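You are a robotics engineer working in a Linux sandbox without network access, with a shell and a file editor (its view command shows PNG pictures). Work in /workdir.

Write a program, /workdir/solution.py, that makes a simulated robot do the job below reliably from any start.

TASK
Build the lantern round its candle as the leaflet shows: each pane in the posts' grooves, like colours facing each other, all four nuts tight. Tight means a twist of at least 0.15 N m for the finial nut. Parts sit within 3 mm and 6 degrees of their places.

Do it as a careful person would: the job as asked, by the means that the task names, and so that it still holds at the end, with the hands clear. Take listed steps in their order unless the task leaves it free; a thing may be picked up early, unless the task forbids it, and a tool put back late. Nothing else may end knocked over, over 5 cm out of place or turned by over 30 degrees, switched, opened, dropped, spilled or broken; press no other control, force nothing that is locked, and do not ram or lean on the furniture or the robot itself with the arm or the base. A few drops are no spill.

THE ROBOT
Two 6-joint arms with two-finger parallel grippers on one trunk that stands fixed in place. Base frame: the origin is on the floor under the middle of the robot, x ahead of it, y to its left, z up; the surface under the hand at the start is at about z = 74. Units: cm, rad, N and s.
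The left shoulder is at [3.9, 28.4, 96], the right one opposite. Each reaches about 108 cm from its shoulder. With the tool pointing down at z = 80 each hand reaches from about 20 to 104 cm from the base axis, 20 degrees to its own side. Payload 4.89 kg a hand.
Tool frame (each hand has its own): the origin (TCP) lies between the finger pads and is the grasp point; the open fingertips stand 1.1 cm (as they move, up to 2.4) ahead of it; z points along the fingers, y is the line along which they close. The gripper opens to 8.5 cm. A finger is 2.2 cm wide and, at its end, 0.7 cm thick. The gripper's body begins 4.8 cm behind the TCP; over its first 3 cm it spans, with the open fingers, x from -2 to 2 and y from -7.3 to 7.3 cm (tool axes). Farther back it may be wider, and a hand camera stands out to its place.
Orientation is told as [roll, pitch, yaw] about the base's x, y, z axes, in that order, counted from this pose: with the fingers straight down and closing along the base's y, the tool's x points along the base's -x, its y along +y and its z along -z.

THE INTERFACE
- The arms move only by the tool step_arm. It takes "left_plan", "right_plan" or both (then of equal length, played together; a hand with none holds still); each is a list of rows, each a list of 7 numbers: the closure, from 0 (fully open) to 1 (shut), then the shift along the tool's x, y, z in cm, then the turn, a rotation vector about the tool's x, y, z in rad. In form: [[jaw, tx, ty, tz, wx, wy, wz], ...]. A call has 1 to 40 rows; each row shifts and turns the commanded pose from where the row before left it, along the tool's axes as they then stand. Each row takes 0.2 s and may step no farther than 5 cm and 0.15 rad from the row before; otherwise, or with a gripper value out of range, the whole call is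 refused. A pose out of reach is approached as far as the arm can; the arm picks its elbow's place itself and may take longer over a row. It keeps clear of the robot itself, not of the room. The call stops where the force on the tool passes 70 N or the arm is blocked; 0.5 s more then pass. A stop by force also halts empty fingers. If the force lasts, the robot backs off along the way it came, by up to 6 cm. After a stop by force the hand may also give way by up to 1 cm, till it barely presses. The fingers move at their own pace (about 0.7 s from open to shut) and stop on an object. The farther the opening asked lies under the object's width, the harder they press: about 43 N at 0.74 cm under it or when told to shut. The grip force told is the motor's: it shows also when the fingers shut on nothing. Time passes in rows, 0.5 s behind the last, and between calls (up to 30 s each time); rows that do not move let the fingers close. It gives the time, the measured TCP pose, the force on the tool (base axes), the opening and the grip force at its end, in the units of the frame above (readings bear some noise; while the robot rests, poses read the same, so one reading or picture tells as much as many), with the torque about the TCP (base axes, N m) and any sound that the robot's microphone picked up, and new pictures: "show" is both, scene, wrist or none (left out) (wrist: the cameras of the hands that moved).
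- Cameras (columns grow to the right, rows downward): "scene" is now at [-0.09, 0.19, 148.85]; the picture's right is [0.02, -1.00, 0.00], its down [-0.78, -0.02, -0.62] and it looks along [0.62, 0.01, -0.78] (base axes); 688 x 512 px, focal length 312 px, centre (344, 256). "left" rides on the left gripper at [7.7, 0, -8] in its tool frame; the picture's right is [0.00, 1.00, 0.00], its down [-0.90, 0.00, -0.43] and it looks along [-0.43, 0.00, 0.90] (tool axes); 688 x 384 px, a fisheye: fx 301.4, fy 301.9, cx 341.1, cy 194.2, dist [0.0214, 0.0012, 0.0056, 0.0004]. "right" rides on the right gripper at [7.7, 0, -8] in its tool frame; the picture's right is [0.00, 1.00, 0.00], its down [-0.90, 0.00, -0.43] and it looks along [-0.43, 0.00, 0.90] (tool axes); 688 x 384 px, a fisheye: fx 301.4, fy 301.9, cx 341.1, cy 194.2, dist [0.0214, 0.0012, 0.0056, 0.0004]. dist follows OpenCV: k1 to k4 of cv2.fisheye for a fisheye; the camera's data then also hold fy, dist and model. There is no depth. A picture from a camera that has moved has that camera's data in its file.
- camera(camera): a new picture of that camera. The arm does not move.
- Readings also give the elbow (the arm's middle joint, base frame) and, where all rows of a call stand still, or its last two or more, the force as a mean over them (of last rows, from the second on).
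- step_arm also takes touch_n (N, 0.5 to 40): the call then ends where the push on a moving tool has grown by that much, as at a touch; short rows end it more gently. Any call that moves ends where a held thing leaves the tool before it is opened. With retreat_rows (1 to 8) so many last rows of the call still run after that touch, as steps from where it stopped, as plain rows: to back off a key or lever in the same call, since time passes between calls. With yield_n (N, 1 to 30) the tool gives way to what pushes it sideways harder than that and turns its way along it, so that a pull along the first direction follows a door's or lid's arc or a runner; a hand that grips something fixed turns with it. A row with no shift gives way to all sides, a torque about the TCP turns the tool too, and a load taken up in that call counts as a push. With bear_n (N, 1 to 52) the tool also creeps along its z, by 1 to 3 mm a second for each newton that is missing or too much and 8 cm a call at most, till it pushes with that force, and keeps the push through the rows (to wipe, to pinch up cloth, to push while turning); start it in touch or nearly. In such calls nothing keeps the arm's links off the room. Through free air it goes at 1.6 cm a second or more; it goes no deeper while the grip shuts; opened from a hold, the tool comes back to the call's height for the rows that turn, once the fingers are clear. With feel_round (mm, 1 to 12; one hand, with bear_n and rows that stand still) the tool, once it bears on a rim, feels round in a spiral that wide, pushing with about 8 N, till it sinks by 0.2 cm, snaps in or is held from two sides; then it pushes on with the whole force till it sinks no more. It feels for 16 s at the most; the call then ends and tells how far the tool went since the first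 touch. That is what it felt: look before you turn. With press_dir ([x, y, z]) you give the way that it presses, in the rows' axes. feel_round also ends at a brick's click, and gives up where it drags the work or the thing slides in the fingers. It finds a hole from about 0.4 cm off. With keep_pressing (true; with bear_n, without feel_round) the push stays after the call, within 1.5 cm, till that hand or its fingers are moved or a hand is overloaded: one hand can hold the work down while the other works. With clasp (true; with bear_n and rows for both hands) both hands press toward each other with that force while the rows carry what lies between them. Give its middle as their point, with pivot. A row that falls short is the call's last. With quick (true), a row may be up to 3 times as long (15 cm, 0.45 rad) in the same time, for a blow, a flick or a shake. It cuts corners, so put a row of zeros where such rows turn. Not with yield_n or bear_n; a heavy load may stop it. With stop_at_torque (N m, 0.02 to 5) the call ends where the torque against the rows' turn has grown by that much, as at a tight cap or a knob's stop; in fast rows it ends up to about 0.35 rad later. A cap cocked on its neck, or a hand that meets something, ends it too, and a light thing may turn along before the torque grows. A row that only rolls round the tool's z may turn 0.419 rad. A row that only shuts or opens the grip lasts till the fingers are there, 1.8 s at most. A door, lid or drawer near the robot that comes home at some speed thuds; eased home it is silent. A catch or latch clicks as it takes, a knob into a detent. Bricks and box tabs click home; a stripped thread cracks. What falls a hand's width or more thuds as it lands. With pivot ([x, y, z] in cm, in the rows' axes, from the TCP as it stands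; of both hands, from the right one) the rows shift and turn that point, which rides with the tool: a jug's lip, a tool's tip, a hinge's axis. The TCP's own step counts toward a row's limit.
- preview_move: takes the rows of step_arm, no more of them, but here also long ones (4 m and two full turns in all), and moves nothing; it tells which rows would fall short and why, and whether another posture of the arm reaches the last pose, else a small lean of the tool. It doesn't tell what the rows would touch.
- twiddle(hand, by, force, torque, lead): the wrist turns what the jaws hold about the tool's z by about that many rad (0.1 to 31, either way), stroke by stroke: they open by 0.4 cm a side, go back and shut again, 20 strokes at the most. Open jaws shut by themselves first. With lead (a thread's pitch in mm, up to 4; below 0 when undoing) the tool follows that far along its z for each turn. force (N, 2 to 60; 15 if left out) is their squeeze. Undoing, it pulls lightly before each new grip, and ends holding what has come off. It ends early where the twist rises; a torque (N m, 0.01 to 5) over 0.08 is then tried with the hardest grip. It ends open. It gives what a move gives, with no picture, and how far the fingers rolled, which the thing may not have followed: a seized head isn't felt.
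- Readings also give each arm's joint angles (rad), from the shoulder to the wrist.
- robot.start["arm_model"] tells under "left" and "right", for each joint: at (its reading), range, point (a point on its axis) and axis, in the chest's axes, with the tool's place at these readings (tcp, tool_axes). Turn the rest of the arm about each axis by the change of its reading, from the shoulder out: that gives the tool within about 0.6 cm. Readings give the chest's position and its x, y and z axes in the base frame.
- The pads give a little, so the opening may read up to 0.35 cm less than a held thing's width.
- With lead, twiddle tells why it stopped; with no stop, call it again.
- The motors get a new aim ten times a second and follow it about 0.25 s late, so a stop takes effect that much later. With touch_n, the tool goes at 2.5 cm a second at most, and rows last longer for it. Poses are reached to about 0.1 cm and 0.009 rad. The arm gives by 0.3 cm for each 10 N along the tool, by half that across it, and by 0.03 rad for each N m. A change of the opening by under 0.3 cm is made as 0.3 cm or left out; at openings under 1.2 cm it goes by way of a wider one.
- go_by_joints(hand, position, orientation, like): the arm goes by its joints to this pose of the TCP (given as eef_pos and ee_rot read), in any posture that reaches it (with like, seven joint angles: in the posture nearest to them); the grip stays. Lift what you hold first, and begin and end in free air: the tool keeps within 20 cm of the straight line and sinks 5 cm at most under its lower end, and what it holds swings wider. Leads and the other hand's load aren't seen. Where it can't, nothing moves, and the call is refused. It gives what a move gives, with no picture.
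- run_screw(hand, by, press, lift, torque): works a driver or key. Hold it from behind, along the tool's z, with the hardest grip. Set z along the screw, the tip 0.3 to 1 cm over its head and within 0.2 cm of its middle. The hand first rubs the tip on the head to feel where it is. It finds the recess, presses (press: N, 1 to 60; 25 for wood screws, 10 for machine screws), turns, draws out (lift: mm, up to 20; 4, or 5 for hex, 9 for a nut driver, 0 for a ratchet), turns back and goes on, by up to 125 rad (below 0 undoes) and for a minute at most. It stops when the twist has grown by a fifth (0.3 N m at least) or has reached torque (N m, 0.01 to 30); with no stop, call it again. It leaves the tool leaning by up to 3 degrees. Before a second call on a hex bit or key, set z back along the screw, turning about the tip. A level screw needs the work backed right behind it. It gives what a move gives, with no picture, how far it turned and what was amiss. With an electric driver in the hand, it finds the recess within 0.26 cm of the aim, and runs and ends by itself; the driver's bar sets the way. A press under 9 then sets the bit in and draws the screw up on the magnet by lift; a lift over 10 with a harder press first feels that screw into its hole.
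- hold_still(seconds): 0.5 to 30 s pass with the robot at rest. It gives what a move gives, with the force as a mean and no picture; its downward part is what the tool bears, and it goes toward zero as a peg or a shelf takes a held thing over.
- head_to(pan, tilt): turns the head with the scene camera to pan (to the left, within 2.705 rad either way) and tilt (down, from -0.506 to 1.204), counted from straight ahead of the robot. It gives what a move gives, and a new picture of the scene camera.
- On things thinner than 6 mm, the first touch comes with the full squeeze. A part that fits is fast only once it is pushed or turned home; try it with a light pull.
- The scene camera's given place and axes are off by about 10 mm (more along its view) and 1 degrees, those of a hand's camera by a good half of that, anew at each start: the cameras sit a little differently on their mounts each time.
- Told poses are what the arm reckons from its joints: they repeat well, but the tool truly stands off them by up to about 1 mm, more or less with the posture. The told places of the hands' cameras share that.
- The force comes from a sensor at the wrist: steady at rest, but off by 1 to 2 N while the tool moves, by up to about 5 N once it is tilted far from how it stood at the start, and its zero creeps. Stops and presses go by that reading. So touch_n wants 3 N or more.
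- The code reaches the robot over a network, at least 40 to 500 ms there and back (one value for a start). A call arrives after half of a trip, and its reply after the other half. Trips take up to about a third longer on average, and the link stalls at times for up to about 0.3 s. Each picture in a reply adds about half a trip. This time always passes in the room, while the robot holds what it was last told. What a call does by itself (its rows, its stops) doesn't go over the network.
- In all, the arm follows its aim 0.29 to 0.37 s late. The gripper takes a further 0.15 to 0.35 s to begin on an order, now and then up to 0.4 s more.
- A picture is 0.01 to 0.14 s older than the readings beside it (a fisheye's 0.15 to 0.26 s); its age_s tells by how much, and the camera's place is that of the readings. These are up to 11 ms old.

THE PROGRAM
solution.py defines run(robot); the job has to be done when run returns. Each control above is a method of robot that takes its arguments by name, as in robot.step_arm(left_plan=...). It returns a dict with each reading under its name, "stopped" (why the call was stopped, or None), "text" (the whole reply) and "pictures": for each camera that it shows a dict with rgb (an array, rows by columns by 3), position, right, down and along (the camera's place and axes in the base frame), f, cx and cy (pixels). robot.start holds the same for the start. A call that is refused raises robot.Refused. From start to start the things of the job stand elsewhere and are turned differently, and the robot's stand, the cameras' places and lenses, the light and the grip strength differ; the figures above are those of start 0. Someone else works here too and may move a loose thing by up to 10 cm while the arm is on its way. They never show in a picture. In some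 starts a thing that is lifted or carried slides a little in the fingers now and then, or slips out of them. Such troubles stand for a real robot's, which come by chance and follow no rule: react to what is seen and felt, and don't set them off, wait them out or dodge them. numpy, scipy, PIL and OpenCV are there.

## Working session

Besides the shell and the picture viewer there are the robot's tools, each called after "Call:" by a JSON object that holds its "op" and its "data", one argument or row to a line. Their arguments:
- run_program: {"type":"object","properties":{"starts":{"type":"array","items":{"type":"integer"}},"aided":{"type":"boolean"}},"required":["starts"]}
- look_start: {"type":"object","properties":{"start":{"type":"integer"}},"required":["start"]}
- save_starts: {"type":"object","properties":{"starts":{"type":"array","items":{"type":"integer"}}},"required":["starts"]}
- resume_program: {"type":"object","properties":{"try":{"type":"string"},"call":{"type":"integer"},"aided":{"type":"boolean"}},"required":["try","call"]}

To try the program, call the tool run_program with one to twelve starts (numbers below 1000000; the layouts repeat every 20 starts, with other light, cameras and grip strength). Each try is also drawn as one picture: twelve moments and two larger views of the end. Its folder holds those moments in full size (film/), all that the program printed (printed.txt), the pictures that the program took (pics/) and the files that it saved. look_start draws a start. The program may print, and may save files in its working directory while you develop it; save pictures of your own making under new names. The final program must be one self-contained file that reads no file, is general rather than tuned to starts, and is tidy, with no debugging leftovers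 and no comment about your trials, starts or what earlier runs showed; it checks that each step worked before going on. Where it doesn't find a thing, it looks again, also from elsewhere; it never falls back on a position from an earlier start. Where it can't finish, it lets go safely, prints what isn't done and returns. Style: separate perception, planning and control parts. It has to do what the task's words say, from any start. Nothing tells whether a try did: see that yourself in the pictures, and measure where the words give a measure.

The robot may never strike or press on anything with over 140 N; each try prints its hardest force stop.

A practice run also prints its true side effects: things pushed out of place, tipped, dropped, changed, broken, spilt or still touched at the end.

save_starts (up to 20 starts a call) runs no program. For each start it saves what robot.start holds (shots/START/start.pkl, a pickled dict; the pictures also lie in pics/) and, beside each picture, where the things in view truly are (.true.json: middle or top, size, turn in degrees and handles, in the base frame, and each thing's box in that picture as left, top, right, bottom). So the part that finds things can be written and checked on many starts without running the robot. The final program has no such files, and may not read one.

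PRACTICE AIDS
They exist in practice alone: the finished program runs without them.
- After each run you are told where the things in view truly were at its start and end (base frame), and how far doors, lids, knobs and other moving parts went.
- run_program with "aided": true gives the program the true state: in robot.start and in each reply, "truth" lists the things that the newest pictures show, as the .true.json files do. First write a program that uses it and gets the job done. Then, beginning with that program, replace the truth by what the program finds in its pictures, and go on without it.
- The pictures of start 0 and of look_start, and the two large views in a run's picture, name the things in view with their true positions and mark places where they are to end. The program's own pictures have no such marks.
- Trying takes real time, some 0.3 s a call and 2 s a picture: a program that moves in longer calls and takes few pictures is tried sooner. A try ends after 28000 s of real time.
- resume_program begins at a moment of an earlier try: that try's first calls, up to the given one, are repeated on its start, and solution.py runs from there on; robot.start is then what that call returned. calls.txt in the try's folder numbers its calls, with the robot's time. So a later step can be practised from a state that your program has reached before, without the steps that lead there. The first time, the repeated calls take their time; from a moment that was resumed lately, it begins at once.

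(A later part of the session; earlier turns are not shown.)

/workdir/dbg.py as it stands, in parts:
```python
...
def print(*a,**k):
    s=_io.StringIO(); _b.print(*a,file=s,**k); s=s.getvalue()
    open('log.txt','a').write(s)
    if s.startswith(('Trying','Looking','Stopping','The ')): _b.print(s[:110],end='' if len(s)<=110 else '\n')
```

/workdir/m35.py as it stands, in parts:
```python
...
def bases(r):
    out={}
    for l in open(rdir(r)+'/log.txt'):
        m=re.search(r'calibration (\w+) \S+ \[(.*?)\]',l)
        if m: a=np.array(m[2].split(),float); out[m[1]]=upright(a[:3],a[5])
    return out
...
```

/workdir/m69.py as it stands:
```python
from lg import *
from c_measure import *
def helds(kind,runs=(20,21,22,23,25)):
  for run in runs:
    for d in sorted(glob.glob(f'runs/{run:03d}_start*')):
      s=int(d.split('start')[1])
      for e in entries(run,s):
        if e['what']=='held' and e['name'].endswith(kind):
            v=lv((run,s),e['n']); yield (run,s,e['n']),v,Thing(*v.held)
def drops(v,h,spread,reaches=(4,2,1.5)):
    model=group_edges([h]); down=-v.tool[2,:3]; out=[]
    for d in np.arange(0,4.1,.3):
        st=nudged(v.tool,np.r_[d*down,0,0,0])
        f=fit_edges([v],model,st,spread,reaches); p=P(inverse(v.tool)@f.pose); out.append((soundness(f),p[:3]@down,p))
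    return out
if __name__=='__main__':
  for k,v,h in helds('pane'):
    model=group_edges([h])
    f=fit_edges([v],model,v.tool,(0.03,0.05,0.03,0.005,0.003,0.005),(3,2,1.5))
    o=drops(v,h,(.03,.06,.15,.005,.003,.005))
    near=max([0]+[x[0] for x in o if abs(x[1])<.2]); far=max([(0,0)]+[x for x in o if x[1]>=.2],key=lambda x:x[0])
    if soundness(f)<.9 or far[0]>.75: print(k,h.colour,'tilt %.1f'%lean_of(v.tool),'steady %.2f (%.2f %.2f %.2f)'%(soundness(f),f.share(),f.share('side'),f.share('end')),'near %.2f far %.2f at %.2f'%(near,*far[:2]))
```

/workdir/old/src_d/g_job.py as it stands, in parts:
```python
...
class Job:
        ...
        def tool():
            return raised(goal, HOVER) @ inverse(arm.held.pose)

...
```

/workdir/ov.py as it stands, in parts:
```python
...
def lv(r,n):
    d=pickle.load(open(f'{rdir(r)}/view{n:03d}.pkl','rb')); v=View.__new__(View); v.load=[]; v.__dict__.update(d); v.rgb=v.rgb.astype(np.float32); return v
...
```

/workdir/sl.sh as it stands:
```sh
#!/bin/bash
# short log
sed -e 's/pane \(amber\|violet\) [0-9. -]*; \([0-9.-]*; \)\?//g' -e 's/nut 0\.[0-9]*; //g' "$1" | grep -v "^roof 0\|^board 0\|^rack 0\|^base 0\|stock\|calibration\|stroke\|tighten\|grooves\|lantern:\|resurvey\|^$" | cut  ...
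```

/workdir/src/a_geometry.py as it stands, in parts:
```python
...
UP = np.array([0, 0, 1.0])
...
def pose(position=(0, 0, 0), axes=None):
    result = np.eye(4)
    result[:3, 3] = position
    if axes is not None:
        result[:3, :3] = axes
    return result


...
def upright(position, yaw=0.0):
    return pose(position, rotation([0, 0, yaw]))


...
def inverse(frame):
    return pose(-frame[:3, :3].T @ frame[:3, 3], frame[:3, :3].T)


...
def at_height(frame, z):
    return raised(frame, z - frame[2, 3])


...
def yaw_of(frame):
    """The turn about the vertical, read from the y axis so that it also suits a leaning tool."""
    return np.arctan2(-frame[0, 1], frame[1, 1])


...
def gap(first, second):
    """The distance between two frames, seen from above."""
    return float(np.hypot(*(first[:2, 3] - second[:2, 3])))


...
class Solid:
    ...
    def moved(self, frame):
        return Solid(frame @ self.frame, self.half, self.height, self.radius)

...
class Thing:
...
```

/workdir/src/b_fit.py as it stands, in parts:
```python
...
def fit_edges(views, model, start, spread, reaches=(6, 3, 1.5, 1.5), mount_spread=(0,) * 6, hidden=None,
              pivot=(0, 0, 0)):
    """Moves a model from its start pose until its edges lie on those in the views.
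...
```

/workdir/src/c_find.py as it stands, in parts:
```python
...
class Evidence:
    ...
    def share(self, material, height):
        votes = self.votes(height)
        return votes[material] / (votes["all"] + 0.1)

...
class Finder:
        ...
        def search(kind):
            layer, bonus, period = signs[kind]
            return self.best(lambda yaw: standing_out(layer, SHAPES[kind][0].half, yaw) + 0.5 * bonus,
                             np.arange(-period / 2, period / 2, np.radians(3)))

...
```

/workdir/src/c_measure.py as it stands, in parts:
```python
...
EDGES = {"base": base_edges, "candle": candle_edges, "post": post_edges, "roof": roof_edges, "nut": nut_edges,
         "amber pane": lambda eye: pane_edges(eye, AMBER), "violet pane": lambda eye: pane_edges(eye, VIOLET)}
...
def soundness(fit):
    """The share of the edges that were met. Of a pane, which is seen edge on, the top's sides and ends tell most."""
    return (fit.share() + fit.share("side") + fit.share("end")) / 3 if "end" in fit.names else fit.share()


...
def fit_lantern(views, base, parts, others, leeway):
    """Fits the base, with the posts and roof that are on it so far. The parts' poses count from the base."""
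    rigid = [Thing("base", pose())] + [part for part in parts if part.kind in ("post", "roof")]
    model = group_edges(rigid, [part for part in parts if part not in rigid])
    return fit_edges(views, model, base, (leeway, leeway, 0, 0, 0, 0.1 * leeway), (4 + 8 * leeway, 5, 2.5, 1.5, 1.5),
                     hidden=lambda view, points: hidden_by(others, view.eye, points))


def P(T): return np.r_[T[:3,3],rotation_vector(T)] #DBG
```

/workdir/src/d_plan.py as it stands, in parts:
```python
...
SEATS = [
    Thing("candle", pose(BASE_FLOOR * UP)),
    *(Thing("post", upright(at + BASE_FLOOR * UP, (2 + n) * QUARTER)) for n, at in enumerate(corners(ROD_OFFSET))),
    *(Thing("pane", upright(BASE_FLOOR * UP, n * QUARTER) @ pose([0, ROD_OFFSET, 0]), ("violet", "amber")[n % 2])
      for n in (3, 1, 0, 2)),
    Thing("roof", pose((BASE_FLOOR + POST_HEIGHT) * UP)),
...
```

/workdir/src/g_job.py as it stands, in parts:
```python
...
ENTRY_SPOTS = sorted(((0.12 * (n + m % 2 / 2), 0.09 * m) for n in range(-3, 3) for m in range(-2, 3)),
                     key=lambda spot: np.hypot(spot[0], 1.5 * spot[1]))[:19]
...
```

Call:
{"op": "run_program", "data": {
  "starts": [14,25,28,3]
}}

```text
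start 14: the program ran to its end; ended at 1801 s after 888 calls; force stops 0; side effects: none; picture: runs/026_start14/film.png
truly, at the start (base frame, cm): lantern candle middle [47.6, -39.6, 76.9], turned 84.0 degrees; grooved post middle [73.2, 20.3, 80.9], turned -118.0 degrees; grooved post middle [70.1, 14.5, 80.9], turned -118.0 degrees; grooved post middle [79.0, 17.2, 80.9], turned -118.0 degrees; grooved post middle [75.9, 11.4, 80.9], turned -118.0 degrees; amber pane middle [67.6, -24.1, 80.2], turned -15.0 degrees; violet pane middle [64.5, -35.6, 80.2], turned -15.0 degrees; amber pane middle [66.6, -27.9, 80.2], turned -15.0 degrees; violet pane middle [65.5, -31.8, 80.2], turned -15.0 degrees; lantern roof middle [53.2, 23.4, 76.1], turned -157.0 degrees; finial nut middle [52.0, -12.6, 75.1], turned -14.0 degrees; finial nut middle [72.4, -13.7, 75.1], turned -118.0 degrees; finial nut middle [60.4, 10.8, 75.1], turned -155.0 degrees; finial nut middle [47.8, -5.3, 75.1], turned 57.0 degrees; pane rack middle [66.1, -29.8, 75.7], turned -105.0 degrees; lantern base middle [66.0, -2.5, 80.7], turned -90.0 degrees
truly, at the end (base frame, cm): grooved post middle [60.8, -7.7, 80.7], turned 0.0 degrees; grooved post middle [71.1, -7.7, 80.7], turned 90.0 degrees; grooved post middle [60.8, 2.8, 80.7], turned -89.0 degrees; violet pane middle [66.0, -7.7, 80.6], turned 0.0 degrees; amber pane middle [60.9, -2.4, 80.6], turned -90.0 degrees; lantern roof middle [66.1, -2.5, 88.3], turned 179.0 degrees; finial nut middle [71.2, -7.7, 87.6], turned 135.0 degrees; finial nut middle [71.2, 2.7, 87.6], turned -9.0 degrees; finial nut middle [60.8, 2.7, 87.6], turned -21.0 degrees; finial nut middle [60.8, -7.7, 87.6], turned 175.0 degrees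; pane rack middle [66.0, -29.8, 75.7], turned -105.0 degrees
The lantern is built, and its four nuts are tight.

start 25: the program ran to its end; ended at 3942 s after 1520 calls; force stops 0; side effects: none; picture: runs/026_start25/film.png
truly, at the start (base frame, cm): lantern candle middle [60.3, -8.4, 76.9], turned 133.0 degrees; grooved post middle [81.6, 25.6, 80.9], turned -77.0 degrees; grooved post middle [83.0, 19.2, 80.9], turned -77.0 degrees; grooved post middle [88.0, 27.1, 80.9], turned -77.0 degrees; grooved post middle [89.5, 20.7, 80.9], turned -77.0 degrees; amber pane middle [77.5, -18.8, 80.2], turned 29.0 degrees; violet pane middle [83.2, -29.3, 80.2], turned 29.0 degrees; amber pane middle [79.4, -22.3, 80.2], turned 29.0 degrees; violet pane middle [81.3, -25.8, 80.2], turned 29.0 degrees; lantern roof middle [57.1, 20.1, 76.1], turned 68.0 degrees; finial nut middle [71.8, 14.3, 75.1], turned 36.0 degrees; finial nut middle [51.6, -5.4, 75.1], turned -148.0 degrees; finial nut middle [89.0, -4.6, 75.1], turned 45.0 degrees; finial nut middle [66.6, -34.6, 75.1], turned -114.0 degrees; pane rack middle [80.3, -24.0, 75.7], turned -61.0 degrees; lantern base middle [76.0, -2.5, 80.7], turned -90.0 degrees
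truly, at the end (base frame, cm): grooved post middle [81.1, -7.6, 80.7], turned 90.0 degrees; grooved post middle [70.8, -7.7, 80.7], turned 1.0 degrees; grooved post middle [70.6, 2.7, 80.7], turned -90.0 degrees; grooved post middle [81.0, 2.8, 80.7], turned 180.0 degrees; amber pane middle [70.7, -2.5, 80.6], turned 91.0 degrees; violet pane middle [75.9, 2.8, 80.6], turned 1.0 degrees; violet pane middle [75.9, -7.6, 80.6], turned 1.0 degrees; lantern roof middle [75.8, -2.5, 88.3], turned 90.0 degrees; finial nut middle [70.7, 2.7, 87.6], turned 111.0 degrees; finial nut middle [81.1, 2.8, 87.6], turned -16.0 degrees; finial nut middle [70.7, -7.7, 87.6], turned -46.0 degrees; finial nut middle [54.2, -26.9, 75.2], turned 1.0 degrees
Looking again: the nut doesn't come to sit right.
Looking again: the nut isn't where it was seen.
Looking again: the nut doesn't come to sit right.
Looking again: the nut doesn't come to sit right.
Looking again: the nut doesn't come to sit right.
Looking again: the nut isn't where it was seen.
Stopping: the nut isn't where it was seen. Not done: nut.

start 28: the program ran to its end; ended at 1745 s after 703 calls; force stops 0; side effects: none; picture: runs/026_start28/film.png
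truly, at the start (base frame, cm): lantern candle middle [52.4, 20.4, 76.9], turned 44.0 degrees; grooved post middle [68.7, 35.7, 80.9], turned -81.0 degrees; grooved post middle [69.8, 29.2, 80.9], turned -81.0 degrees; grooved post middle [75.2, 36.8, 80.9], turned -81.0 degrees; grooved post middle [76.3, 30.3, 80.9], turned -81.0 degrees; amber pane middle [77.8, -7.0, 80.2], turned -35.0 degrees; violet pane middle [71.0, -16.9, 80.2], turned -35.0 degrees; amber pane middle [75.5, -10.3, 80.2], turned -35.0 degrees; violet pane middle [73.3, -13.6, 80.2], turned -35.0 degrees; lantern roof middle [44.8, 33.1, 76.1], turned -167.0 degrees; finial nut middle [44.7, 10.2, 75.1], turned 26.0 degrees; finial nut middle [57.1, -8.7, 75.1], turned -92.0 degrees; finial nut middle [48.3, -3.2, 75.1], turned -85.0 degrees; finial nut middle [47.5, -17.8, 75.1], turned 165.0 degrees; peg board middle [72.5, 33.0, 75.5], turned -81.0 degrees; pane rack middle [74.4, -12.0, 75.7], turned -125.0 degrees
truly, at the end (base frame, cm): grooved post middle [71.1, 2.2, 80.7], turned 90.0 degrees; grooved post middle [60.8, 2.3, 80.7], turned -1.0 degrees; grooved post middle [60.9, 12.8, 80.7], turned -90.0 degrees; violet pane middle [65.9, 2.2, 80.6], turned -1.0 degrees; amber pane middle [60.9, 7.5, 80.6], turned -91.0 degrees; lantern roof middle [66.0, 7.5, 88.3], turned 179.0 degrees; finial nut middle [60.8, 2.3, 87.6], turned 114.0 degrees; finial nut middle [60.8, 12.7, 87.6], turned 59.0 degrees; finial nut middle [71.2, 12.6, 87.6], turned 40.0 degrees; finial nut middle [71.2, 2.2, 87.6], turned 160.0 degrees; peg board middle [72.5, 33.0, 75.5], turned -81.0 degrees
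The lantern is built, and its four nuts are tight.

start 3: the program crashed; ended at 1138 s after 505 calls; force stops 0; side effects: none; picture: runs/026_start3/film.png
truly, at the start (base frame, cm): lantern candle middle [56.4, -2.1, 76.9], turned 109.0 degrees; grooved post middle [72.4, 22.3, 80.9], turned -61.0 degrees; grooved post middle [75.6, 16.5, 80.9], turned -61.0 degrees; grooved post middle [78.1, 25.5, 80.9], turned -61.0 degrees; grooved post middle [81.4, 19.8, 80.9], turned -61.0 degrees; amber pane middle [83.6, -14.8, 80.2], turned 4.0 degrees; violet pane middle [84.4, -26.7, 80.2], turned 4.0 degrees; amber pane middle [83.9, -18.7, 80.2], turned 4.0 degrees; violet pane middle [84.1, -22.7, 80.2], turned 4.0 degrees; lantern roof middle [54.0, 12.1, 76.1], turned 97.0 degrees; finial nut middle [63.3, -11.4, 75.1], turned 150.0 degrees; finial nut middle [71.0, -15.7, 75.1], turned 100.0 degrees; finial nut middle [66.0, -24.1, 75.1], turned 55.0 degrees; finial nut middle [56.9, -23.5, 75.1], turned -170.0 degrees; pane rack middle [84.0, -20.7, 75.7], turned -86.0 degrees; peg board middle [76.9, 21.0, 75.5], turned -61.0 degrees
truly, at the end (base frame, cm): grooved post middle [81.1, -7.7, 80.7], turned 89.0 degrees; grooved post middle [70.7, -7.7, 80.7], turned -1.0 degrees; grooved post middle [70.8, 2.8, 80.7], turned -90.0 degrees; amber pane middle [70.9, -2.5, 80.6], turned 90.0 degrees; violet pane middle [75.9, -7.7, 80.6], turned 0.0 degrees; lantern roof middle [75.9, -2.5, 88.3], turned 90.0 degrees; finial nut middle [63.3, -11.4, 75.1], turned 150.0 degrees; finial nut middle [71.0, -15.7, 75.1], turned 100.0 degrees; finial nut middle [66.0, -24.1, 75.1], turned 55.0 degrees; finial nut middle [56.9, -23.5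, 75.1], turned -170.0 degrees; lantern base middle [76.0, -2.5, 80.7], turned -90.0 degrees; pane rack middle [84.0, -20.8, 75.7], turned -86.0 degrees; peg board middle [76.9, 21.0, 75.5], turned -61.0 degrees
Looking again: the amber pane doesn't go in.
Traceback (most recent call last):
  File "solution.py", line 2076, in run
    job.build()
    ~~~~~~~~~^^
  File "solution.py", line 2058, in build
    seat = self.persist(self.fill, name)
  File "solution.py", line 2047, in persist
    return step(*arguments)
  File "solution.py", line 2114, in _fill2
    tr=self.settle(lambda: self.planner().standing_aside(nut)); arm=self.arms[tr.side]; self.pick_up(tr)
                                                                              ^^^^^^^
AttributeError: 'NoneType' object has no attribute 'side'
```

```bash
cd /workdir; ./sl.sh runs/026_start25/log.txt 190 | sed -n '/SCATTER/,$p' | grep -v "nut touch\|pull \|turned 3" | head -150
```

```text
SCATTER open [64.    17.5   81.082] 1.0
   [view 88 t=815 views_of]      standing nut: 1.00 [-0. -0.  0.  0.]
   [view 89 t=820 pick_up]      standing nut: 1.00 [0.042 0.034 0.    0.   ]
SCATTER open [ 58.25  -24.75   81.082] 1.0
   [view 90 t=850 views_of]      attitude 0.79 0.7 0.7
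      standing nut: 0.79 [ 0. -0.  0.  0.]
   [view 91 t=856 pick_up]      standing nut: 0.98 [ 0.046 -0.036  0.     0.   ]
SCATTER board [85.231 24.521 80.269] 0
   [view 92 t=888 views_of]      standing nut: 1.00 [0. 0. 0. 0.]
   [view 93 t=894 pick_up]      standing nut: 1.00 [-0.002  0.047  0.     0.   ]
SCATTER rack [ 79.486 -25.137  80.669] 0
posts [0.0, 0.0, 0.0, 0.0]
stray nuts [(0.81, array([ 79.5  , -25.   ,  77.469]))]
   [view 106 t=982 views_of]      standing nut: 0.92 [-0. -0.  0.  0.]
   t=982.3 right nut from [ 79.526 -25.041] yaw -0.0 tilt 0.0 to [ 5.2  5.2 12.5]
   [view 107 t=987 pick_up]      standing nut: 0.96 [0.    0.029 0.    0.   ]
   [view 108 t=1003 hover]      held nut: 0.97 0.07
      seated [0. 0. 0.]
   [view 109 t=1128 views_of]      standing nut: 1.00 [0. 0. 0. 0.]
   t=1127.5 left nut from [73.799 17.019] yaw -0.0 tilt 0.0 to [-5.2 -5.2 12.5]
   [view 110 t=1135 pick_up]      standing nut: 1.00 [-0.008 -0.012  0.     0.   ]
   [view 111 t=1150 hover]      held nut: 0.86 0.01
      seated [0. 0. 0.]
   [view 112 t=1301 views_of]      attitude 0.69 0.88 0.83
      toppled nut: 0.86 [ 0.     0.019  0.024 -0.   ]
   t=1301.3 right nut from [ 62.079 -27.634] yaw 0.53 tilt 1.57 to [-17.038 -22.467   1.3  ]
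   [view 113 t=1325 pick_up]      toppled nut: 0.93 [ 0.    -0.037 -0.004  0.   ]
   [view 114 t=1340 hover]      held nut: 0.79 0.09
      SLID nut: 0.82 0.11
   [view 115 t=1350 confirm]      toppled nut: 0.88 [ 0.11   0.412  0.004 -0.   ]
      seated [ 0.11   0.412 -0.   ]
   [view 116 t=1367 views_of]      attitude 0.71 0.89 0.82
      toppled nut: 0.89 [ 0.     0.001  0.001 -0.   ]
   t=1367.4 right nut from [ 58.68  -25.177] yaw -1.58 tilt 1.57 to [-17.038 -22.467   1.3  ]
   [view 117 t=1386 pick_up]      toppled nut: 0.92 [ 0.    -0.085 -0.018  0.   ]
   [view 118 t=1399 hover]      held nut: 0.79 0.13
      SLID nut: 0.82 0.14
   [view 119 t=1409 confirm]      toppled nut: 0.84 [0.124 0.462 0.01  0.   ]
      seated [0.124 0.462 0.   ]
   [view 120 t=1433 views_of]      attitude 0.83 0.89 0.79
      toppled nut: 0.89 [ 0.  0. -0.  0.]
   t=1433.0 right nut from [ 58.642 -25.266] yaw -1.57 tilt 1.57 to [-17.038 -22.467   1.3  ]
   [view 121 t=1460 pick_up]      toppled nut: 0.90 [ 0.    -0.036  0.002 -0.   ]
   [view 122 t=1472 hover]      held nut: 0.82 0.11
   [view 123 t=1482 confirm]      toppled nut: 0.88 [0.108 0.403 0.003 0.   ]
      seated [0.108 0.403 0.   ]
   [view 124 t=1504 views_of]      attitude 0.75 0.89 0.82
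      toppled nut: 0.89 [ 0.    -0.001 -0.002  0.   ]
   t=1504.1 right nut from [ 58.739 -25.081] yaw -1.55 tilt 1.57 to [-17.038 -22.467   1.3  ]
   [view 125 t=1528 pick_up]      toppled nut: 0.91 [ 0.    -0.049  0.002 -0.   ]
   [view 126 t=1540 hover]      held nut: 0.82 0.13
   [view 127 t=1550 confirm]      toppled nut: 0.89 [ 0.118  0.441  0.015 -0.   ]
      seated [ 0.118  0.441 -0.   ]
   [view 128 t=1568 views_of]      attitude 0.79 0.89 0.85
      toppled nut: 0.89 [ 0. -0.  0. -0.]
   t=1568.4 right nut from [ 58.708 -25.197] yaw -1.58 tilt 1.57 to [-17.038 -22.467   1.3  ]
   [view 129 t=1588 pick_up]      toppled nut: 0.92 [ 0.    -0.064 -0.014  0.   ]
   [view 130 t=1600 hover]      held nut: 0.82 0.11
   [view 131 t=1610 confirm]      toppled nut: 0.88 [ 0.13   0.485  0.002 -0.   ]
      seated [ 0.13   0.485 -0.   ]
   [view 132 t=1630 views_of]      attitude 0.79 0.89 0.81
      toppled nut: 0.89 [ 0.     0.     0.001 -0.   ]
   t=1630.0 right nut from [ 58.579 -25.112] yaw -1.58 tilt 1.57 to [-17.038 -22.467   1.3  ]
   [view 133 t=1652 pick_up]      toppled nut: 0.91 [ 0.    -0.068 -0.004  0.   ]
   [view 134 t=1664 hover]      held nut: 0.84 0.12
   [view 135 t=1674 confirm]      toppled nut: 0.88 [ 0.097  0.362 -0.003  0.   ]
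      seated [0.097 0.362 0.   ]
   [view 136 t=1696 views_of]      attitude 0.69 0.89 0.8
      toppled nut: 0.89 [ 0.    -0.001 -0.001  0.   ]
   t=1695.7 right nut from [ 58.729 -25.137] yaw -1.56 tilt 1.57 to [-17.038 -22.467   1.3  ]
   [view 137 t=1720 pick_up]      toppled nut: 0.93 [ 0.    -0.042  0.012 -0.   ]
   [view 138 t=1732 hover]      held nut: 0.82 0.12
   [view 139 t=1742 confirm]      toppled nut: 0.91 [0.114 0.427 0.004 0.   ]
      seated [0.114 0.427 0.   ]
Looking again: the nut doesn't come to sit right.
posts [0.0, 0.0, 0.0, 0.0]
   [view 152 t=1820 views_of]      attitude 0.75 0.91 0.7
      toppled nut: 0.91 [ 0.    -0.    -0.001  0.   ]
   t=1819.6 left nut from [59.743 19.962] yaw -0.77 tilt 0.79 to [-16.05   22.128   0.   ]
   [view 153 t=1832 pick_up]      toppled nut: 0.84 [ 0.     0.036  0.013 -0.   ]
   [view 154 t=1852 hover]      held nut: 0.79 -0.03
      SLID nut: 0.26 0.79
   [view 155 t=1865 confirm]      standing nut: 1.00 [0.258 0.065 0.    0.   ]
      seated [0.258 0.065 0.   ]
   [view 156 t=1870 views_of]      standing nut: 1.00 [0. 0. 0. 0.]
   t=1869.8 left nut from [59.526 19.637] yaw 2.36 tilt 0.0 to [-5.2  5.2 12.5]
   [view 157 t=1876 pick_up]      standing nut: 1.00 [0.041 0.005 0.    0.   ]
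   [view 158 t=1888 hover]      held nut: 1.00 0.07
      seated [0. 0. 0.]
   [view 159 t=2037 views_of]      attitude 0.56 0.94 0.65
      toppled nut: 0.94 [ 0.  0.  0. -0.]
   t=2036.6 right nut from [ 58.64  -25.113] yaw -1.58 tilt 1.57 to [-17.79  -22.963   1.3  ]
   [view 160 t=2064 pick_up]      toppled nut: 0.90 [ 0.    -0.094 -0.029  0.   ]
   [view 161 t=2078 hover]      held nut: 0.82 0.11
   [view 162 t=2089 confirm]      toppled nut: 0.88 [ 0.111  0.414  0.008 -0.   ]
      seated [ 0.111  0.414 -0.   ]
   [view 163 t=2105 views_of]      attitude 0.73 0.89 0.81
      toppled nut: 0.89 [ 0.     0.001  0.001 -0.   ]
   t=2105.1 right nut from [ 57.958 -25.632] yaw -1.58 tilt 1.57 to [-17.79  -22.963   1.3  ]
   [view 164 t=2123 pick_up]      toppled nut: 0.92 [ 0.    -0.039  0.006 -0.   ]
   [view 165 t=2136 hover]      held nut: 0.82 0.08
   [view 166 t=2146 confirm]      toppled nut: 0.89 [ 0.089  0.331 -0.003 -0.   ]
      seated [ 0.089  0.331 -0.   ]
   [view 167 t=2162 views_of]      attitude 0.85 0.89 0.82
      standing nut: 0.85 [ 0.002 -0.001  0.     0.   ]
   t=2161.5 right nut from [ 57.995 -25.066] yaw -1.57 tilt 0.0 to [ 5.2 -5.2 12.5]
   [view 168 t=2169 pick_up]      standing nut: 0.56 [ 0.067 -0.154  0.     0.   ]
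Looking again: the nut isn't where it was seen.
posts [0.0, 0.0, 0.0, 0.0]
   [view 181 t=2243 views_of]      attitude 0.63 0.85 0.65
      toppled nut: 0.85 [ 0.     0.002  0.001 -0.   ]
   t=2243.0 right nut from [ 57.914 -25.677] yaw -1.6 tilt 1.57 to [-17.792 -23.213   1.3  ]
   [view 182 t=2274 pick_up]      toppled nut: 0.92 [ 0.    -0.122 -0.021  0.   ]
   [view 183 t=2286 hover]      held nut: 0.82 0.11
   [view 184 t=2296 confirm]      toppled nut: 0.89 [ 0.096  0.36   0.007 -0.   ]
      seated [ 0.096  0.36  -0.   ]
   [view 185 t=2324 views_of]      attitude 0.79 0.89 0.82
      toppled nut: 0.89 [ 0. -0. -0.  0.]
   t=2323.6 right nut from [ 57.984 -25.891] yaw -1.57 tilt 1.57 to [-17.792 -23.213   1.3  ]
   [view 186 t=2353 pick_up]      toppled nut: 0.92 [ 0.    -0.067 -0.016  0.   ]
   [view 187 t=2367 hover]      held nut: 0.76 0.10
      SLID nut: 0.79 0.11
   [view 188 t=2377 confirm]      toppled nut: 0.89 [ 0.087  0.325  0.004 -0.   ]
      seated [ 0.087  0.325 -0.   ]
   [view 189 t=2403 views_of]      attitude 0.75 0.89 0.82
      toppled nut: 0.89 [ 0.     0.002  0.002 -0.   ]
   t=2403.3 right nut from [ 57.987 -25.956] yaw -1.59 tilt 1.57 to [-17.792 -23.213   1.3  ]
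   [view 190 t=2432 pick_up]      toppled nut: 0.90 [ 0.    -0.039 -0.005  0.   ]
   [view 191 t=2444 hover]      held nut: 0.82 0.12
   [view 192 t=2455 confirm]      toppled nut: 0.89 [ 0.117  0.438 -0.01  -0.   ]
      seated [ 0.117  0.438 -0.   ]
   [view 193 t=2481 views_of]      attitude 0.67 0.89 0.85
      toppled nut: 0.89 [ 0.    -0.003 -0.003  0.   ]
   t=2480.8 right nut from [ 57.951 -25.926] yaw -1.54 tilt 1.57 to [-17.792 -23.213   1.3  ]
   [view 194 t=2509 pick_up]      toppled nut: 0.91 [ 0.    -0.026  0.003 -0.   ]
   [view 195 t=2522 hover]      held nut: 0.82 0.12
   [view 196 t=2532 confirm]      toppled nut: 0.91 [ 0.109  0.407  0.005 -0.   ]
      seated [ 0.109  0.407 -0.   ]
   [view 197 t=2557 views_of]      attitude 0.83 0.89 0.82
      toppled nut: 0.89 [ 0.     0.001  0.001 -0.   ]
   t=2557.0 right nut from [ 57.907 -25.957] yaw -1.58 tilt 1.57 to [-17.792 -23.213   1.3  ]
   [view 198 t=2585 pick_up]      toppled nut: 0.92 [ 0.    -0.095 -0.012  0.   ]
   [view 199 t=2598 hover]      held nut: 0.82 0.09
   [view 200 t=2609 confirm]      toppled nut: 0.88 [ 0.111  0.413  0.006 -0.   ]
      seated [ 0.111  0.413 -0.   ]
   [view 201 t=2628 views_of]      attitude 0.81 0.89 0.79
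      toppled nut: 0.89 [ 0.     0.     0.001 -0.   ]
   t=2628.5 right nut from [ 57.893 -26.011] yaw -1.58 tilt 1.57 to [-17.792 -23.213   1.3  ]
   [view 202 t=2649 pick_up]      toppled nut: 0.90 [ 0.    -0.092 -0.015  0.   ]
   [view 203 t=2662 hover]      held nut: 0.79 0.07
```

```bash
cd /workdir && for s in 14 28; do echo == $s; ./sl.sh runs/026_start$s/log.txt 170 | sed -n '/SCATTER/,$p' | grep "SCATTER\|stray\|t=.*from\|attitude\|Looking"; done; echo == 3;  ./sl.sh runs/026_start3/log.txt 170 | grep -B12 -A25 "amber pane doesn't" | cut -c1-150
```

```text
== 14
SCATTER open [55.5   18.    81.014] 1.2
SCATTER open [ 47.    -15.5    81.014] 1.0
SCATTER rack [ 65.626 -31.047  80.675] 0
SCATTER board [74.875 16.611 80.275] 0
stray nuts [(0.8, array([ 65.5  , -31.   ,  77.475])), (0.77, array([74.75 , 16.75 , 75.475]))]
   t=1094.2 left nut from [74.82  16.649] yaw -0.26 tilt 0.0 to [ 5.2  5.2 12.5]
   [view 112 t=1250 views_of]      attitude 0.88 0.84 0.85
   t=1249.5 right nut from [ 65.561 -31.083] yaw -0.0 tilt 0.0 to [-5.2 -5.2 12.5]
   [view 115 t=1408 views_of]      attitude 0.56 0.91 0.67
   t=1408.0 left nut from [54.718 23.06 ] yaw -1.8 tilt 0.79 to [-10.625  25.717   0.   ]
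   t=1459.6 left nut from [55.403 23.342] yaw 2.09 tilt 0.0 to [-5.2  5.2 12.5]
   [view 122 t=1618 views_of]      attitude 0.79 0.89 0.85
   t=1617.8 right nut from [ 48.489 -14.766] yaw 0.11 tilt 0.79 to [-16.74  -15.803   0.   ]
   t=1657.7 right nut from [ 48.886 -18.319] yaw 0.26 tilt 0.0 to [ 5.2 -5.2 12.5]
== 28
SCATTER open [ 57.5   -22.     81.048] 0.8
SCATTER open [ 48.    -17.     81.048] 1.2
SCATTER board [73.405 31.967 80.279] 0
SCATTER rack [ 74.924 -13.607  80.679] 0
stray nuts [(0.79, array([ 74.75 , -13.5  ,  77.479])), (0.78, array([73.5  , 32.   , 75.479]))]
   [view 102 t=1046 views_of]      attitude 0.88 0.78 0.84
   t=1046.2 right nut from [ 74.945 -13.497] yaw -0.0 tilt 0.0 to [ 5.2  5.2 12.5]
   t=1214.1 left nut from [73.457 31.979] yaw -0.0 tilt 0.0 to [-5.2 -5.2 12.5]
   t=1372.9 right nut from [ 59.438 -23.518] yaw -0.0 tilt 0.0 to [-5.2  5.2 12.5]
   [view 111 t=1524 views_of]      attitude 0.63 0.91 0.59
   t=1524.2 right nut from [ 41.894 -18.468] yaw 0.96 tilt 0.79 to [-24.536 -26.919   0.   ]
   t=1576.8 right nut from [ 41.295 -19.389] yaw -2.09 tilt 0.0 to [ 5.2 -5.2 12.5]
== 3
      caught at 0.0 -0.18 11.078306569241988 [ 0.9 -0.8 -0.3]
      caught at 0.0 0.18 11.068306569241983 [ 0.4 -0.2  0. ]
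      caught at -0.12 -0.18 11.058306569241978 [ 0.3 -0.5  0.7]
      caught at -0.12 0.18 11.078306569241988 [0.4 0.1 0.2]
      caught at 0.12 -0.18 11.028374361105989 [-0.4 -0.8  0.5]
      caught at 0.12 0.18 11.028374361105989 [-0.2 -0.3  0.9]
      putting back
   [view 50 t=577 hover]      held amber pane: 0.89 0.09
      caught at 0.0 0.0 2.620031786810628 [0.5 0.  1. ]
      caught at -0.12 0.0 2.6299974425592296 [ 0.7 -0.2  0.4]
      caught at 0.12 0.0 2.620031786810628 [-0.4 -0.4  1. ]
      lowered 6 0.04 [ 0.7 -0.4  0.7]
Looking again: the amber pane doesn't go in.
posts [0.0, 0.0, 0.0, 0.0]
   [view 63 t=690 views_of]      standing amber pane: 0.99 [-0.024 -0.007 -0.007  0.018]
   t=690.4 right amber pane from [ 83.811 -18.827] yaw 0.07 tilt 0.0 to [ 5.2 -0.   1.2]
   [view 64 t=696 locate_lantern]   [view 65 t=701 locate_lantern]   [view 66 t=707 locate_lantern]      located right: 1418 0.82 [-0.021 -0.022  0.00
   [view 67 t=714 pick_up]      standing amber pane: 1.00 [ 0.005  0.052  0.003 -0.003]
   [view 68 t=729 hover]      held amber pane: 0.90 0.03
      caught at 0.0 0.0 11.028414364139067 [1.  0.  0.6]
      caught at -0.12 0.0 10.888423303632663 [0.3 0.1 0.9]
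      caught at 0.12 0.0 11.018414364139062 [0.4 0.4 1. ]
      caught at -0.06 -0.09 11.018423303632659 [0.7 0.3 0.9]
      caught at -0.06 0.09 11.028414364139067 [0.8 0.5 0.5]
      lowered 6 0.02 [ 0.7 -0.6  0.2]
   [view 69 t=799 locate_lantern]   [view 70 t=804 locate_lantern]   [view 71 t=810 locate_lantern]      located right: 1404 0.79 [-0.013 -0.    -0.00
   [view 72 t=814 confirm]      standing amber pane: 0.98 [ 0.    -0.106 -0.007  0.003]
      seated [ 0.    -0.106  0.003]
   [view 73 t=821 views_of]      standing amber pane: 1.00 [ 0.015 -0.101 -0.003  0.011]
   t=821.2 right amber pane from [ 83.64  -14.824] yaw 0.06 tilt 0.0 to [-5.2  0.   1.2]
   [view 74 t=826 locate_lantern]   [view 75 t=832 locate_lantern]   [view 76 t=837 locate_lantern]      located right: 1304 0.81 [0.012 0.02  0.001] 
   [view 77 t=845 pick_up]      standing amber pane: 0.99 [-0.016  0.044  0.002 -0.001]
   [view 78 t=861 hover]      held amber pane: 0.89 0.03
      lowered 6 0.05 [-0.5  0.4  1.2]
   [view 79 t=885 confirm]      standing amber pane: 1.00 [ 0.     0.003  0.    -0.004]
      seated [ 0.     0.003 -0.004]
   [view 80 t=891 views_of]      standing violet pane: 1.00 [-0.057 -0.313 -0.007  0.013]
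   t=891.1 right violet pane from [ 84.398 -26.813] yaw 0.07 tilt 0.0 to [0.  5.2 1.2]
```

```bash
cd /workdir && ./sl.sh runs/026_start3/log.txt 200 | sed -n '1,75p' | cut -c1-200; grep -a "calibration" runs/026_start3/log.txt | cut -c1-200
```

```text
posts [0.69, 0.7, 0.7, 0.79]
candle 0.82; 
   [view 24 t=147 views_of]      standing candle: 0.95 [ 0.152 -0.092  0.     0.   ]
      speck 92.4
   t=147.2 right candle from [56.402 -2.092] yaw -0.0 tilt 0.0 to [0.  0.  1.2]
   [view 25 t=152 pick_up]      standing candle: 0.95 [0.057 0.026 0.    0.   ]
   [view 26 t=168 hover]      held candle: 0.95 -0.12
   [view 27 t=179 confirm]      standing candle: 0.98 [-0.012  0.018  0.     0.   ]
      seated [-0.012  0.018  0.   ]
   [view 28 t=195 views_of]      standing post: 1.00 [ 0.113 -0.121  0.    -0.018]
   t=195.2 left post from [81.416 19.744] yaw -1.06 tilt 0.0 to [5.2 5.2 1.2]
   [view 29 t=199 pick_up]      standing post: 1.00 [ 0.002 -0.003  0.     0.003]
   [view 30 t=215 hover]      held post: 0.92 -0.06
      lowered 6 -0.07 [-0.1  0.7  1.3]
   [view 31 t=238 confirm]      standing post: 0.87 [ 0.025 -0.001  0.     0.021]
      seated [ 0.025 -0.001  0.021]
   [view 32 t=244 views_of]      standing post: 1.00 [ 0.117 -0.076  0.    -0.003]
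   t=243.6 left post from [78.097 25.501] yaw -2.62 tilt 0.0 to [-5.2  5.2  1.2]
   [view 33 t=247 pick_up]      standing post: 0.93 [ 0.001 -0.004  0.     0.001]
   [view 34 t=262 hover]      held post: 0.89 -0.02
      lowered 6 -0.03 [ 0.6 -0.2  1.4]
   [view 35 t=282 confirm]      standing post: 0.93 [-0.048 -0.013  0.     0.001]
      seated [-0.048 -0.013  0.001]
   [view 36 t=289 views_of]      standing post: 1.00 [ 0.128 -0.028  0.    -0.011]
   t=288.9 left post from [75.667 16.532] yaw -1.06 tilt 0.0 to [-5.2 -5.2  1.2]
   [view 37 t=292 pick_up]      standing post: 0.99 [ 0.034 -0.001  0.    -0.008]
   [view 38 t=307 hover]      held post: 0.96 -0.02
      lowered 6 -0.04 [-0.2  0.2  1. ]
   [view 39 t=327 confirm]      standing post: 0.95 [-0.007 -0.026  0.     0.002]
      seated [-0.007 -0.026  0.002]
   [view 40 t=335 views_of]      standing post: 0.99 [ 0.203 -0.028  0.    -0.015]
   t=335.4 left post from [72.432 22.285] yaw -2.63 tilt 0.2 to [ 5.2 -5.2  1.2]
   [view 41 t=342 pick_up]      standing post: 1.00 [-0.002 -0.086  0.     0.008]
   [view 42 t=359 hover]      held post: 0.99 -0.05
      lowered 6 -0.05 [ 0.2 -0.7  0. ]
   [view 43 t=382 confirm]      standing post: 0.93 [ 0.037  0.07   0.    -0.006]
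      seated [ 0.037  0.07  -0.006]
   [view 44 t=397 views_of]      standing amber pane: 1.00 [-0.07   0.249  0.002  0.012]
   t=397.0 right amber pane from [ 83.873 -18.718] yaw 0.06 tilt 0.0 to [ 5.2 -0.   1.2]
   [view 45 t=402 locate_lantern]   [view 46 t=408 locate_lantern]   [view 47 t=413 locate_lantern]      located right: 1414 0.82 [ 0.018  0.004 -0.004] False
   [view 48 t=420 pick_up]      standing amber pane: 1.00 [-0.005 -0.05  -0.003 -0.001]
   [view 49 t=435 hover]      held amber pane: 0.92 0.05
      caught at 0.0 0.0 11.038423577360419 [ 1.1 -0.7  1.1]
      caught at -0.12 0.0 11.058423577360415 [ 0.  -0.2  1.2]
      caught at 0.12 0.0 11.038423577360419 [ 0.  -0.1  0.4]
      caught at -0.06 -0.09 11.068335358386832 [ 0.2 -0.5  0.6]
      caught at -0.06 0.09 11.038483007100922 [0.4 0.4 0.4]
      caught at 0.06 -0.09 11.058306569241978 [-0.1  0.4  0.6]
      caught at 0.06 0.09 11.078306569241988 [ 1.  -1.   1.2]
      caught at -0.18 -0.09 11.058306569241978 [ 1.2 -0.1  0.8]
      caught at -0.18 0.09 10.918306569241977 [ 1.  -1.2  0.4]
      caught at 0.18 -0.09 10.918374361105975 [ 0.5 -0.3 -0.1]
      caught at 0.18 0.09 11.018374361105984 [ 1.3 -0.1  0.9]
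      caught at -0.24 0.0 11.068306569241983 [ 0.4 -0.6  1.3]
      caught at 0.24 0.0 11.048374361105985 [ 0.5 -0.5  0.8]
      caught at 0.0 -0.18 11.078306569241988 [ 0.9 -0.8 -0.3]
      caught at 0.0 0.18 11.068306569241983 [ 0.4 -0.2  0. ]
      caught at -0.12 -0.18 11.058306569241978 [ 0.3 -0.5  0.7]
      caught at -0.12 0.18 11.078306569241988 [0.4 0.1 0.2]
      caught at 0.12 -0.18 11.028374361105989 [-0.4 -0.8  0.5]
      caught at 0.12 0.18 11.028374361105989 [-0.2 -0.3  0.9]
      putting back
   [view 50 t=577 hover]      held amber pane: 0.89 0.09
      caught at 0.0 0.0 2.620031786810628 [0.5 0.  1. ]
      caught at -0.12 0.0 2.6299974425592296 [ 0.7 -0.2  0.4]
      caught at 0.12 0.0 2.620031786810628 [-0.4 -0.4  1. ]
      lowered 6 0.04 [ 0.7 -0.4  0.7]
Looking again: the amber pane doesn't go in.
posts [0.0, 0.0, 0.0, 0.0]
   [view 63 t=690 views_of]      standing amber pane: 0.99 [-0.024 -0.007 -0.007  0.018]
   t=690.4 right amber pane from [ 83.811 -18.827] yaw 0.07 tilt 0.0 to [ 5.2 -0.   1.2]
   [view 64 t=696 locate_lantern]   [view 65 t=701 locate_lantern]   [view 66 t=707 locate_lantern]      located right: 1418 0.82 [-0.021 -0.022  0.001] True
   [view 67 t=714 pick_up]      standing amber pane: 1.00 [ 0.005  0.052  0.003 -0.003]
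   [view 68 t=729 hover]      held amber pane: 0.90 0.03
      caught at 0.0 0.0 11.028414364139067 [1.  0.  0.6]
      calibration right 0.9835125448028674 [76.017 -2.514 73.988  0.     0.     0.   ] [ 0.072 -0.243  0.505 -0.003 -0.001 -0.013]
      calibration left 0.979483282674772 [76.03  -2.478 74.065  0.     0.    -0.   ] [ 0.006 -0.2    0.794  0.001  0.002  0.006]
```

```bash
cd /workdir && for f in runs/02[0156]_*/log.txt; do n=$(grep -a -c "caught at" $f); [ $n -gt 0 ] && { echo -n "$f: "; awk '/t=.* from /{name=$3" "$4; k=0} /caught at/{k++; last=$3","$4} /lowered|putting back/{if(k>0)printf "%s x%d(%s); ",name,k,last; k=0}' $f; echo; }; done
```

```text
runs/020_start10/log.txt: amber pane x1(11.011110300635423,[); 
runs/020_start11/log.txt: amber pane x1(10.951613614584474,[0.1); 
runs/020_start13/log.txt: amber pane x1(10.987732150896932,[); violet pane x1(11.017009877463664,[0.2); violet pane x1(10.857495981546933,[-0.2); 
runs/020_start3/log.txt: violet pane x1(10.968306252785197,[1.); 
runs/020_start8/log.txt: amber pane x1(10.995096768238596,[-0.8); violet pane x1(11.005135225379263,[-0.2); 
runs/020_start9/log.txt: violet pane x1(10.941330404410877,[-0.4); 
runs/021_start15/log.txt: amber pane x5(-0.06,0.09); 
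runs/021_start17/log.txt: amber pane x1(0.0,0.0); 
runs/021_start18/log.txt: post from x2(-0.12,0.0); amber pane x1(0.0,0.0); violet pane x1(0.0,0.0); 
runs/021_start19/log.txt: 
runs/025_start14/log.txt: amber pane x1(0.0,0.0); violet pane x1(0.0,0.0); 
runs/025_start23/log.txt: amber pane x19(0.12,0.18); amber pane x1(0.0,0.0); violet pane x2(-0.12,0.0); 
runs/025_start25/log.txt: amber pane x2(-0.12,0.0); violet pane x1(0.0,0.0); 
runs/025_start26/log.txt: violet pane x2(-0.12,0.0); 
runs/025_start27/log.txt: violet pane x1(0.0,0.0); 
runs/026_start14/log.txt: amber pane x11(0.18,0.09); violet pane x12(-0.24,0.0); 
runs/026_start25/log.txt: amber pane x6(0.06,-0.09); violet pane x1(0.0,0.0); 
runs/026_start28/log.txt: amber pane x2(-0.12,0.0); 
runs/026_start3/log.txt: amber pane x19(0.12,0.18); amber pane x3(0.12,0.0); amber pane x5(-0.06,0.09); violet pane x1(0.0,0.0); 
```

```bash
cd /workdir && cat > m78.py <<'EOF'
from m69 import *
from d_plan import *
from m35 import bases
from g_job import ENTRY_SPOTS
def cases(runs=(21,25,26)):
  for run in runs:
    for d in sorted(glob.glob(f'runs/{run:03d}_start*')):
      s=int(d.split('start')[1]); L=open(d+'/log.txt').read().split('\n'); B=bases((run,s))
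      for i,l in enumerate(L):
        m=re.search(r'\[view (\d+) t=\d+ (hover|line_up|put_on)\]\s+held (\w+) pane',l)
        if not m: continue
        v=lv((run,s),int(m[1]))
        if 'set_down' in v.by or 'slot_in' in v.by or 'put_back' in v.by: continue
        k=0; end=None
        for l2 in L[i+1:]:
            if 'caught at' in l2: k+=1
            elif 'lowered' in l2: end='in'; break
            elif 'putting back' in l2: end='FAIL'; break
            elif re.search(r'held \w+ pane',l2): break
        if end and 70<(v.tool@v.held[1])[2,3]-17<76: yield (run,s,int(m[1])),v,B[v.side],k,end
def rel(v,b):
    h=Thing(*v.held); W=v.tool@h.pose
    f=fit_edges([v],EDGES[h.name],W,(.05,.15,.1,.008,.005,.01),(4,2,1.5,1.5),pivot=9.3*UP)
    v.load=[s.moved(v.tool) for s in h.solids]
    # nominal base under the hover pose
    seat=min((s for s in SEATS if s.kind=='pane'),key=lambda s:gap(b@s.pose,W))
    goal=min((b@seat.pose@upright([0,0,0],t) for t in (0,np.pi)),key=lambda g:abs(yaw_of(inverse(g)@W)))
    b2=at_height(upright(W[:3,3],yaw_of(W)),goal[2,3])@inverse(goal)@b
    g=fit_lantern([v],b2,SEATS[:5],[],0.2)
    posts=[]
    for sgn in (1,-1):
        T=b2@min((s for s in SEATS if s.kind=='post'),key=lambda s:gap(b2@s.pose,W@pose([5.2*sgn,0,0]))).pose
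        p=fit_edges([v],post_edges,T,(.15,.15,0,0,0,.04),(4,2,1.5,1.5)); posts.append((inverse(W)@p.pose)[1,3])
    return W,f,g,(inverse(W)@g.pose@inverse(b)@goal),posts
if __name__=='__main__':
  for key,v,b,k,end in cases():
    W,f,g,G,posts=rel(v,b); D=P(inverse(W)@f.pose); Gp=P(G); cam=np.sign((inverse(W)@v.camera)[0,3])
    sp=ENTRY_SPOTS[k] if end=='in' else (np.nan,np.nan)
    print(key,v.side[0],'cam%+d'%cam,'pane %.2f y %5.2f roll %6.3f yaw %6.3f'%(soundness(f),D[1],D[3],D[5]),'| lant %.2f x %5.2f y %5.2f yaw %6.3f'%(g.share(),Gp[0],Gp[1],Gp[5]),'| posts %5.2f %5.2f'%tuple(posts),'| need y %5.2f yaw %6.3f'%(Gp[1]-D[1],Gp[5]-D[5]),'| n %2d spot %5.2f %5.2f'%(k,*sp))
EOF
python3 m78.py | cut -c1-200
```

```text
(21, 0, 46) r cam-1 pane 1.00 y  0.01 roll -0.002 yaw -0.003 | lant 0.90 x -0.02 y -0.03 yaw -0.003 | posts -0.02 -0.04 | need y -0.04 yaw  0.000 | n  0 spot  0.00  0.00
(21, 0, 50) r cam-1 pane 1.00 y  0.02 roll -0.002 yaw -0.002 | lant 0.82 x  0.01 y -0.00 yaw  0.001 | posts  0.03 -0.05 | need y -0.02 yaw  0.003 | n  0 spot  0.00  0.00
(21, 0, 54) r cam-1 pane 0.98 y  0.04 roll -0.001 yaw  0.001 | lant 0.81 x  0.19 y  0.07 yaw  0.004 | posts  0.02  0.07 | need y  0.03 yaw  0.003 | n  0 spot  0.00  0.00
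(21, 0, 58) r cam-1 pane 1.00 y  0.02 roll -0.002 yaw -0.002 | lant 0.79 x  0.09 y  0.02 yaw  0.003 | posts  0.04  0.02 | need y  0.00 yaw  0.005 | n  0 spot  0.00  0.00Traceback (most recent call last):
  File "/workdir/m78.py", line 36, in <module>
    for key,v,b,k,end in cases():
                         ~~~~~^^
  File "/workdir/m78.py", line 8, in cases
    s=int(d.split('start')[1]); L=open(d+'/log.txt').read().split('\n'); B=bases((run,s))
                                  ~~~~^^^^^^^^^^^^^^
FileNotFoundError: [Errno 2] No such file or directory: 'runs/021_start14/log.txt'
```

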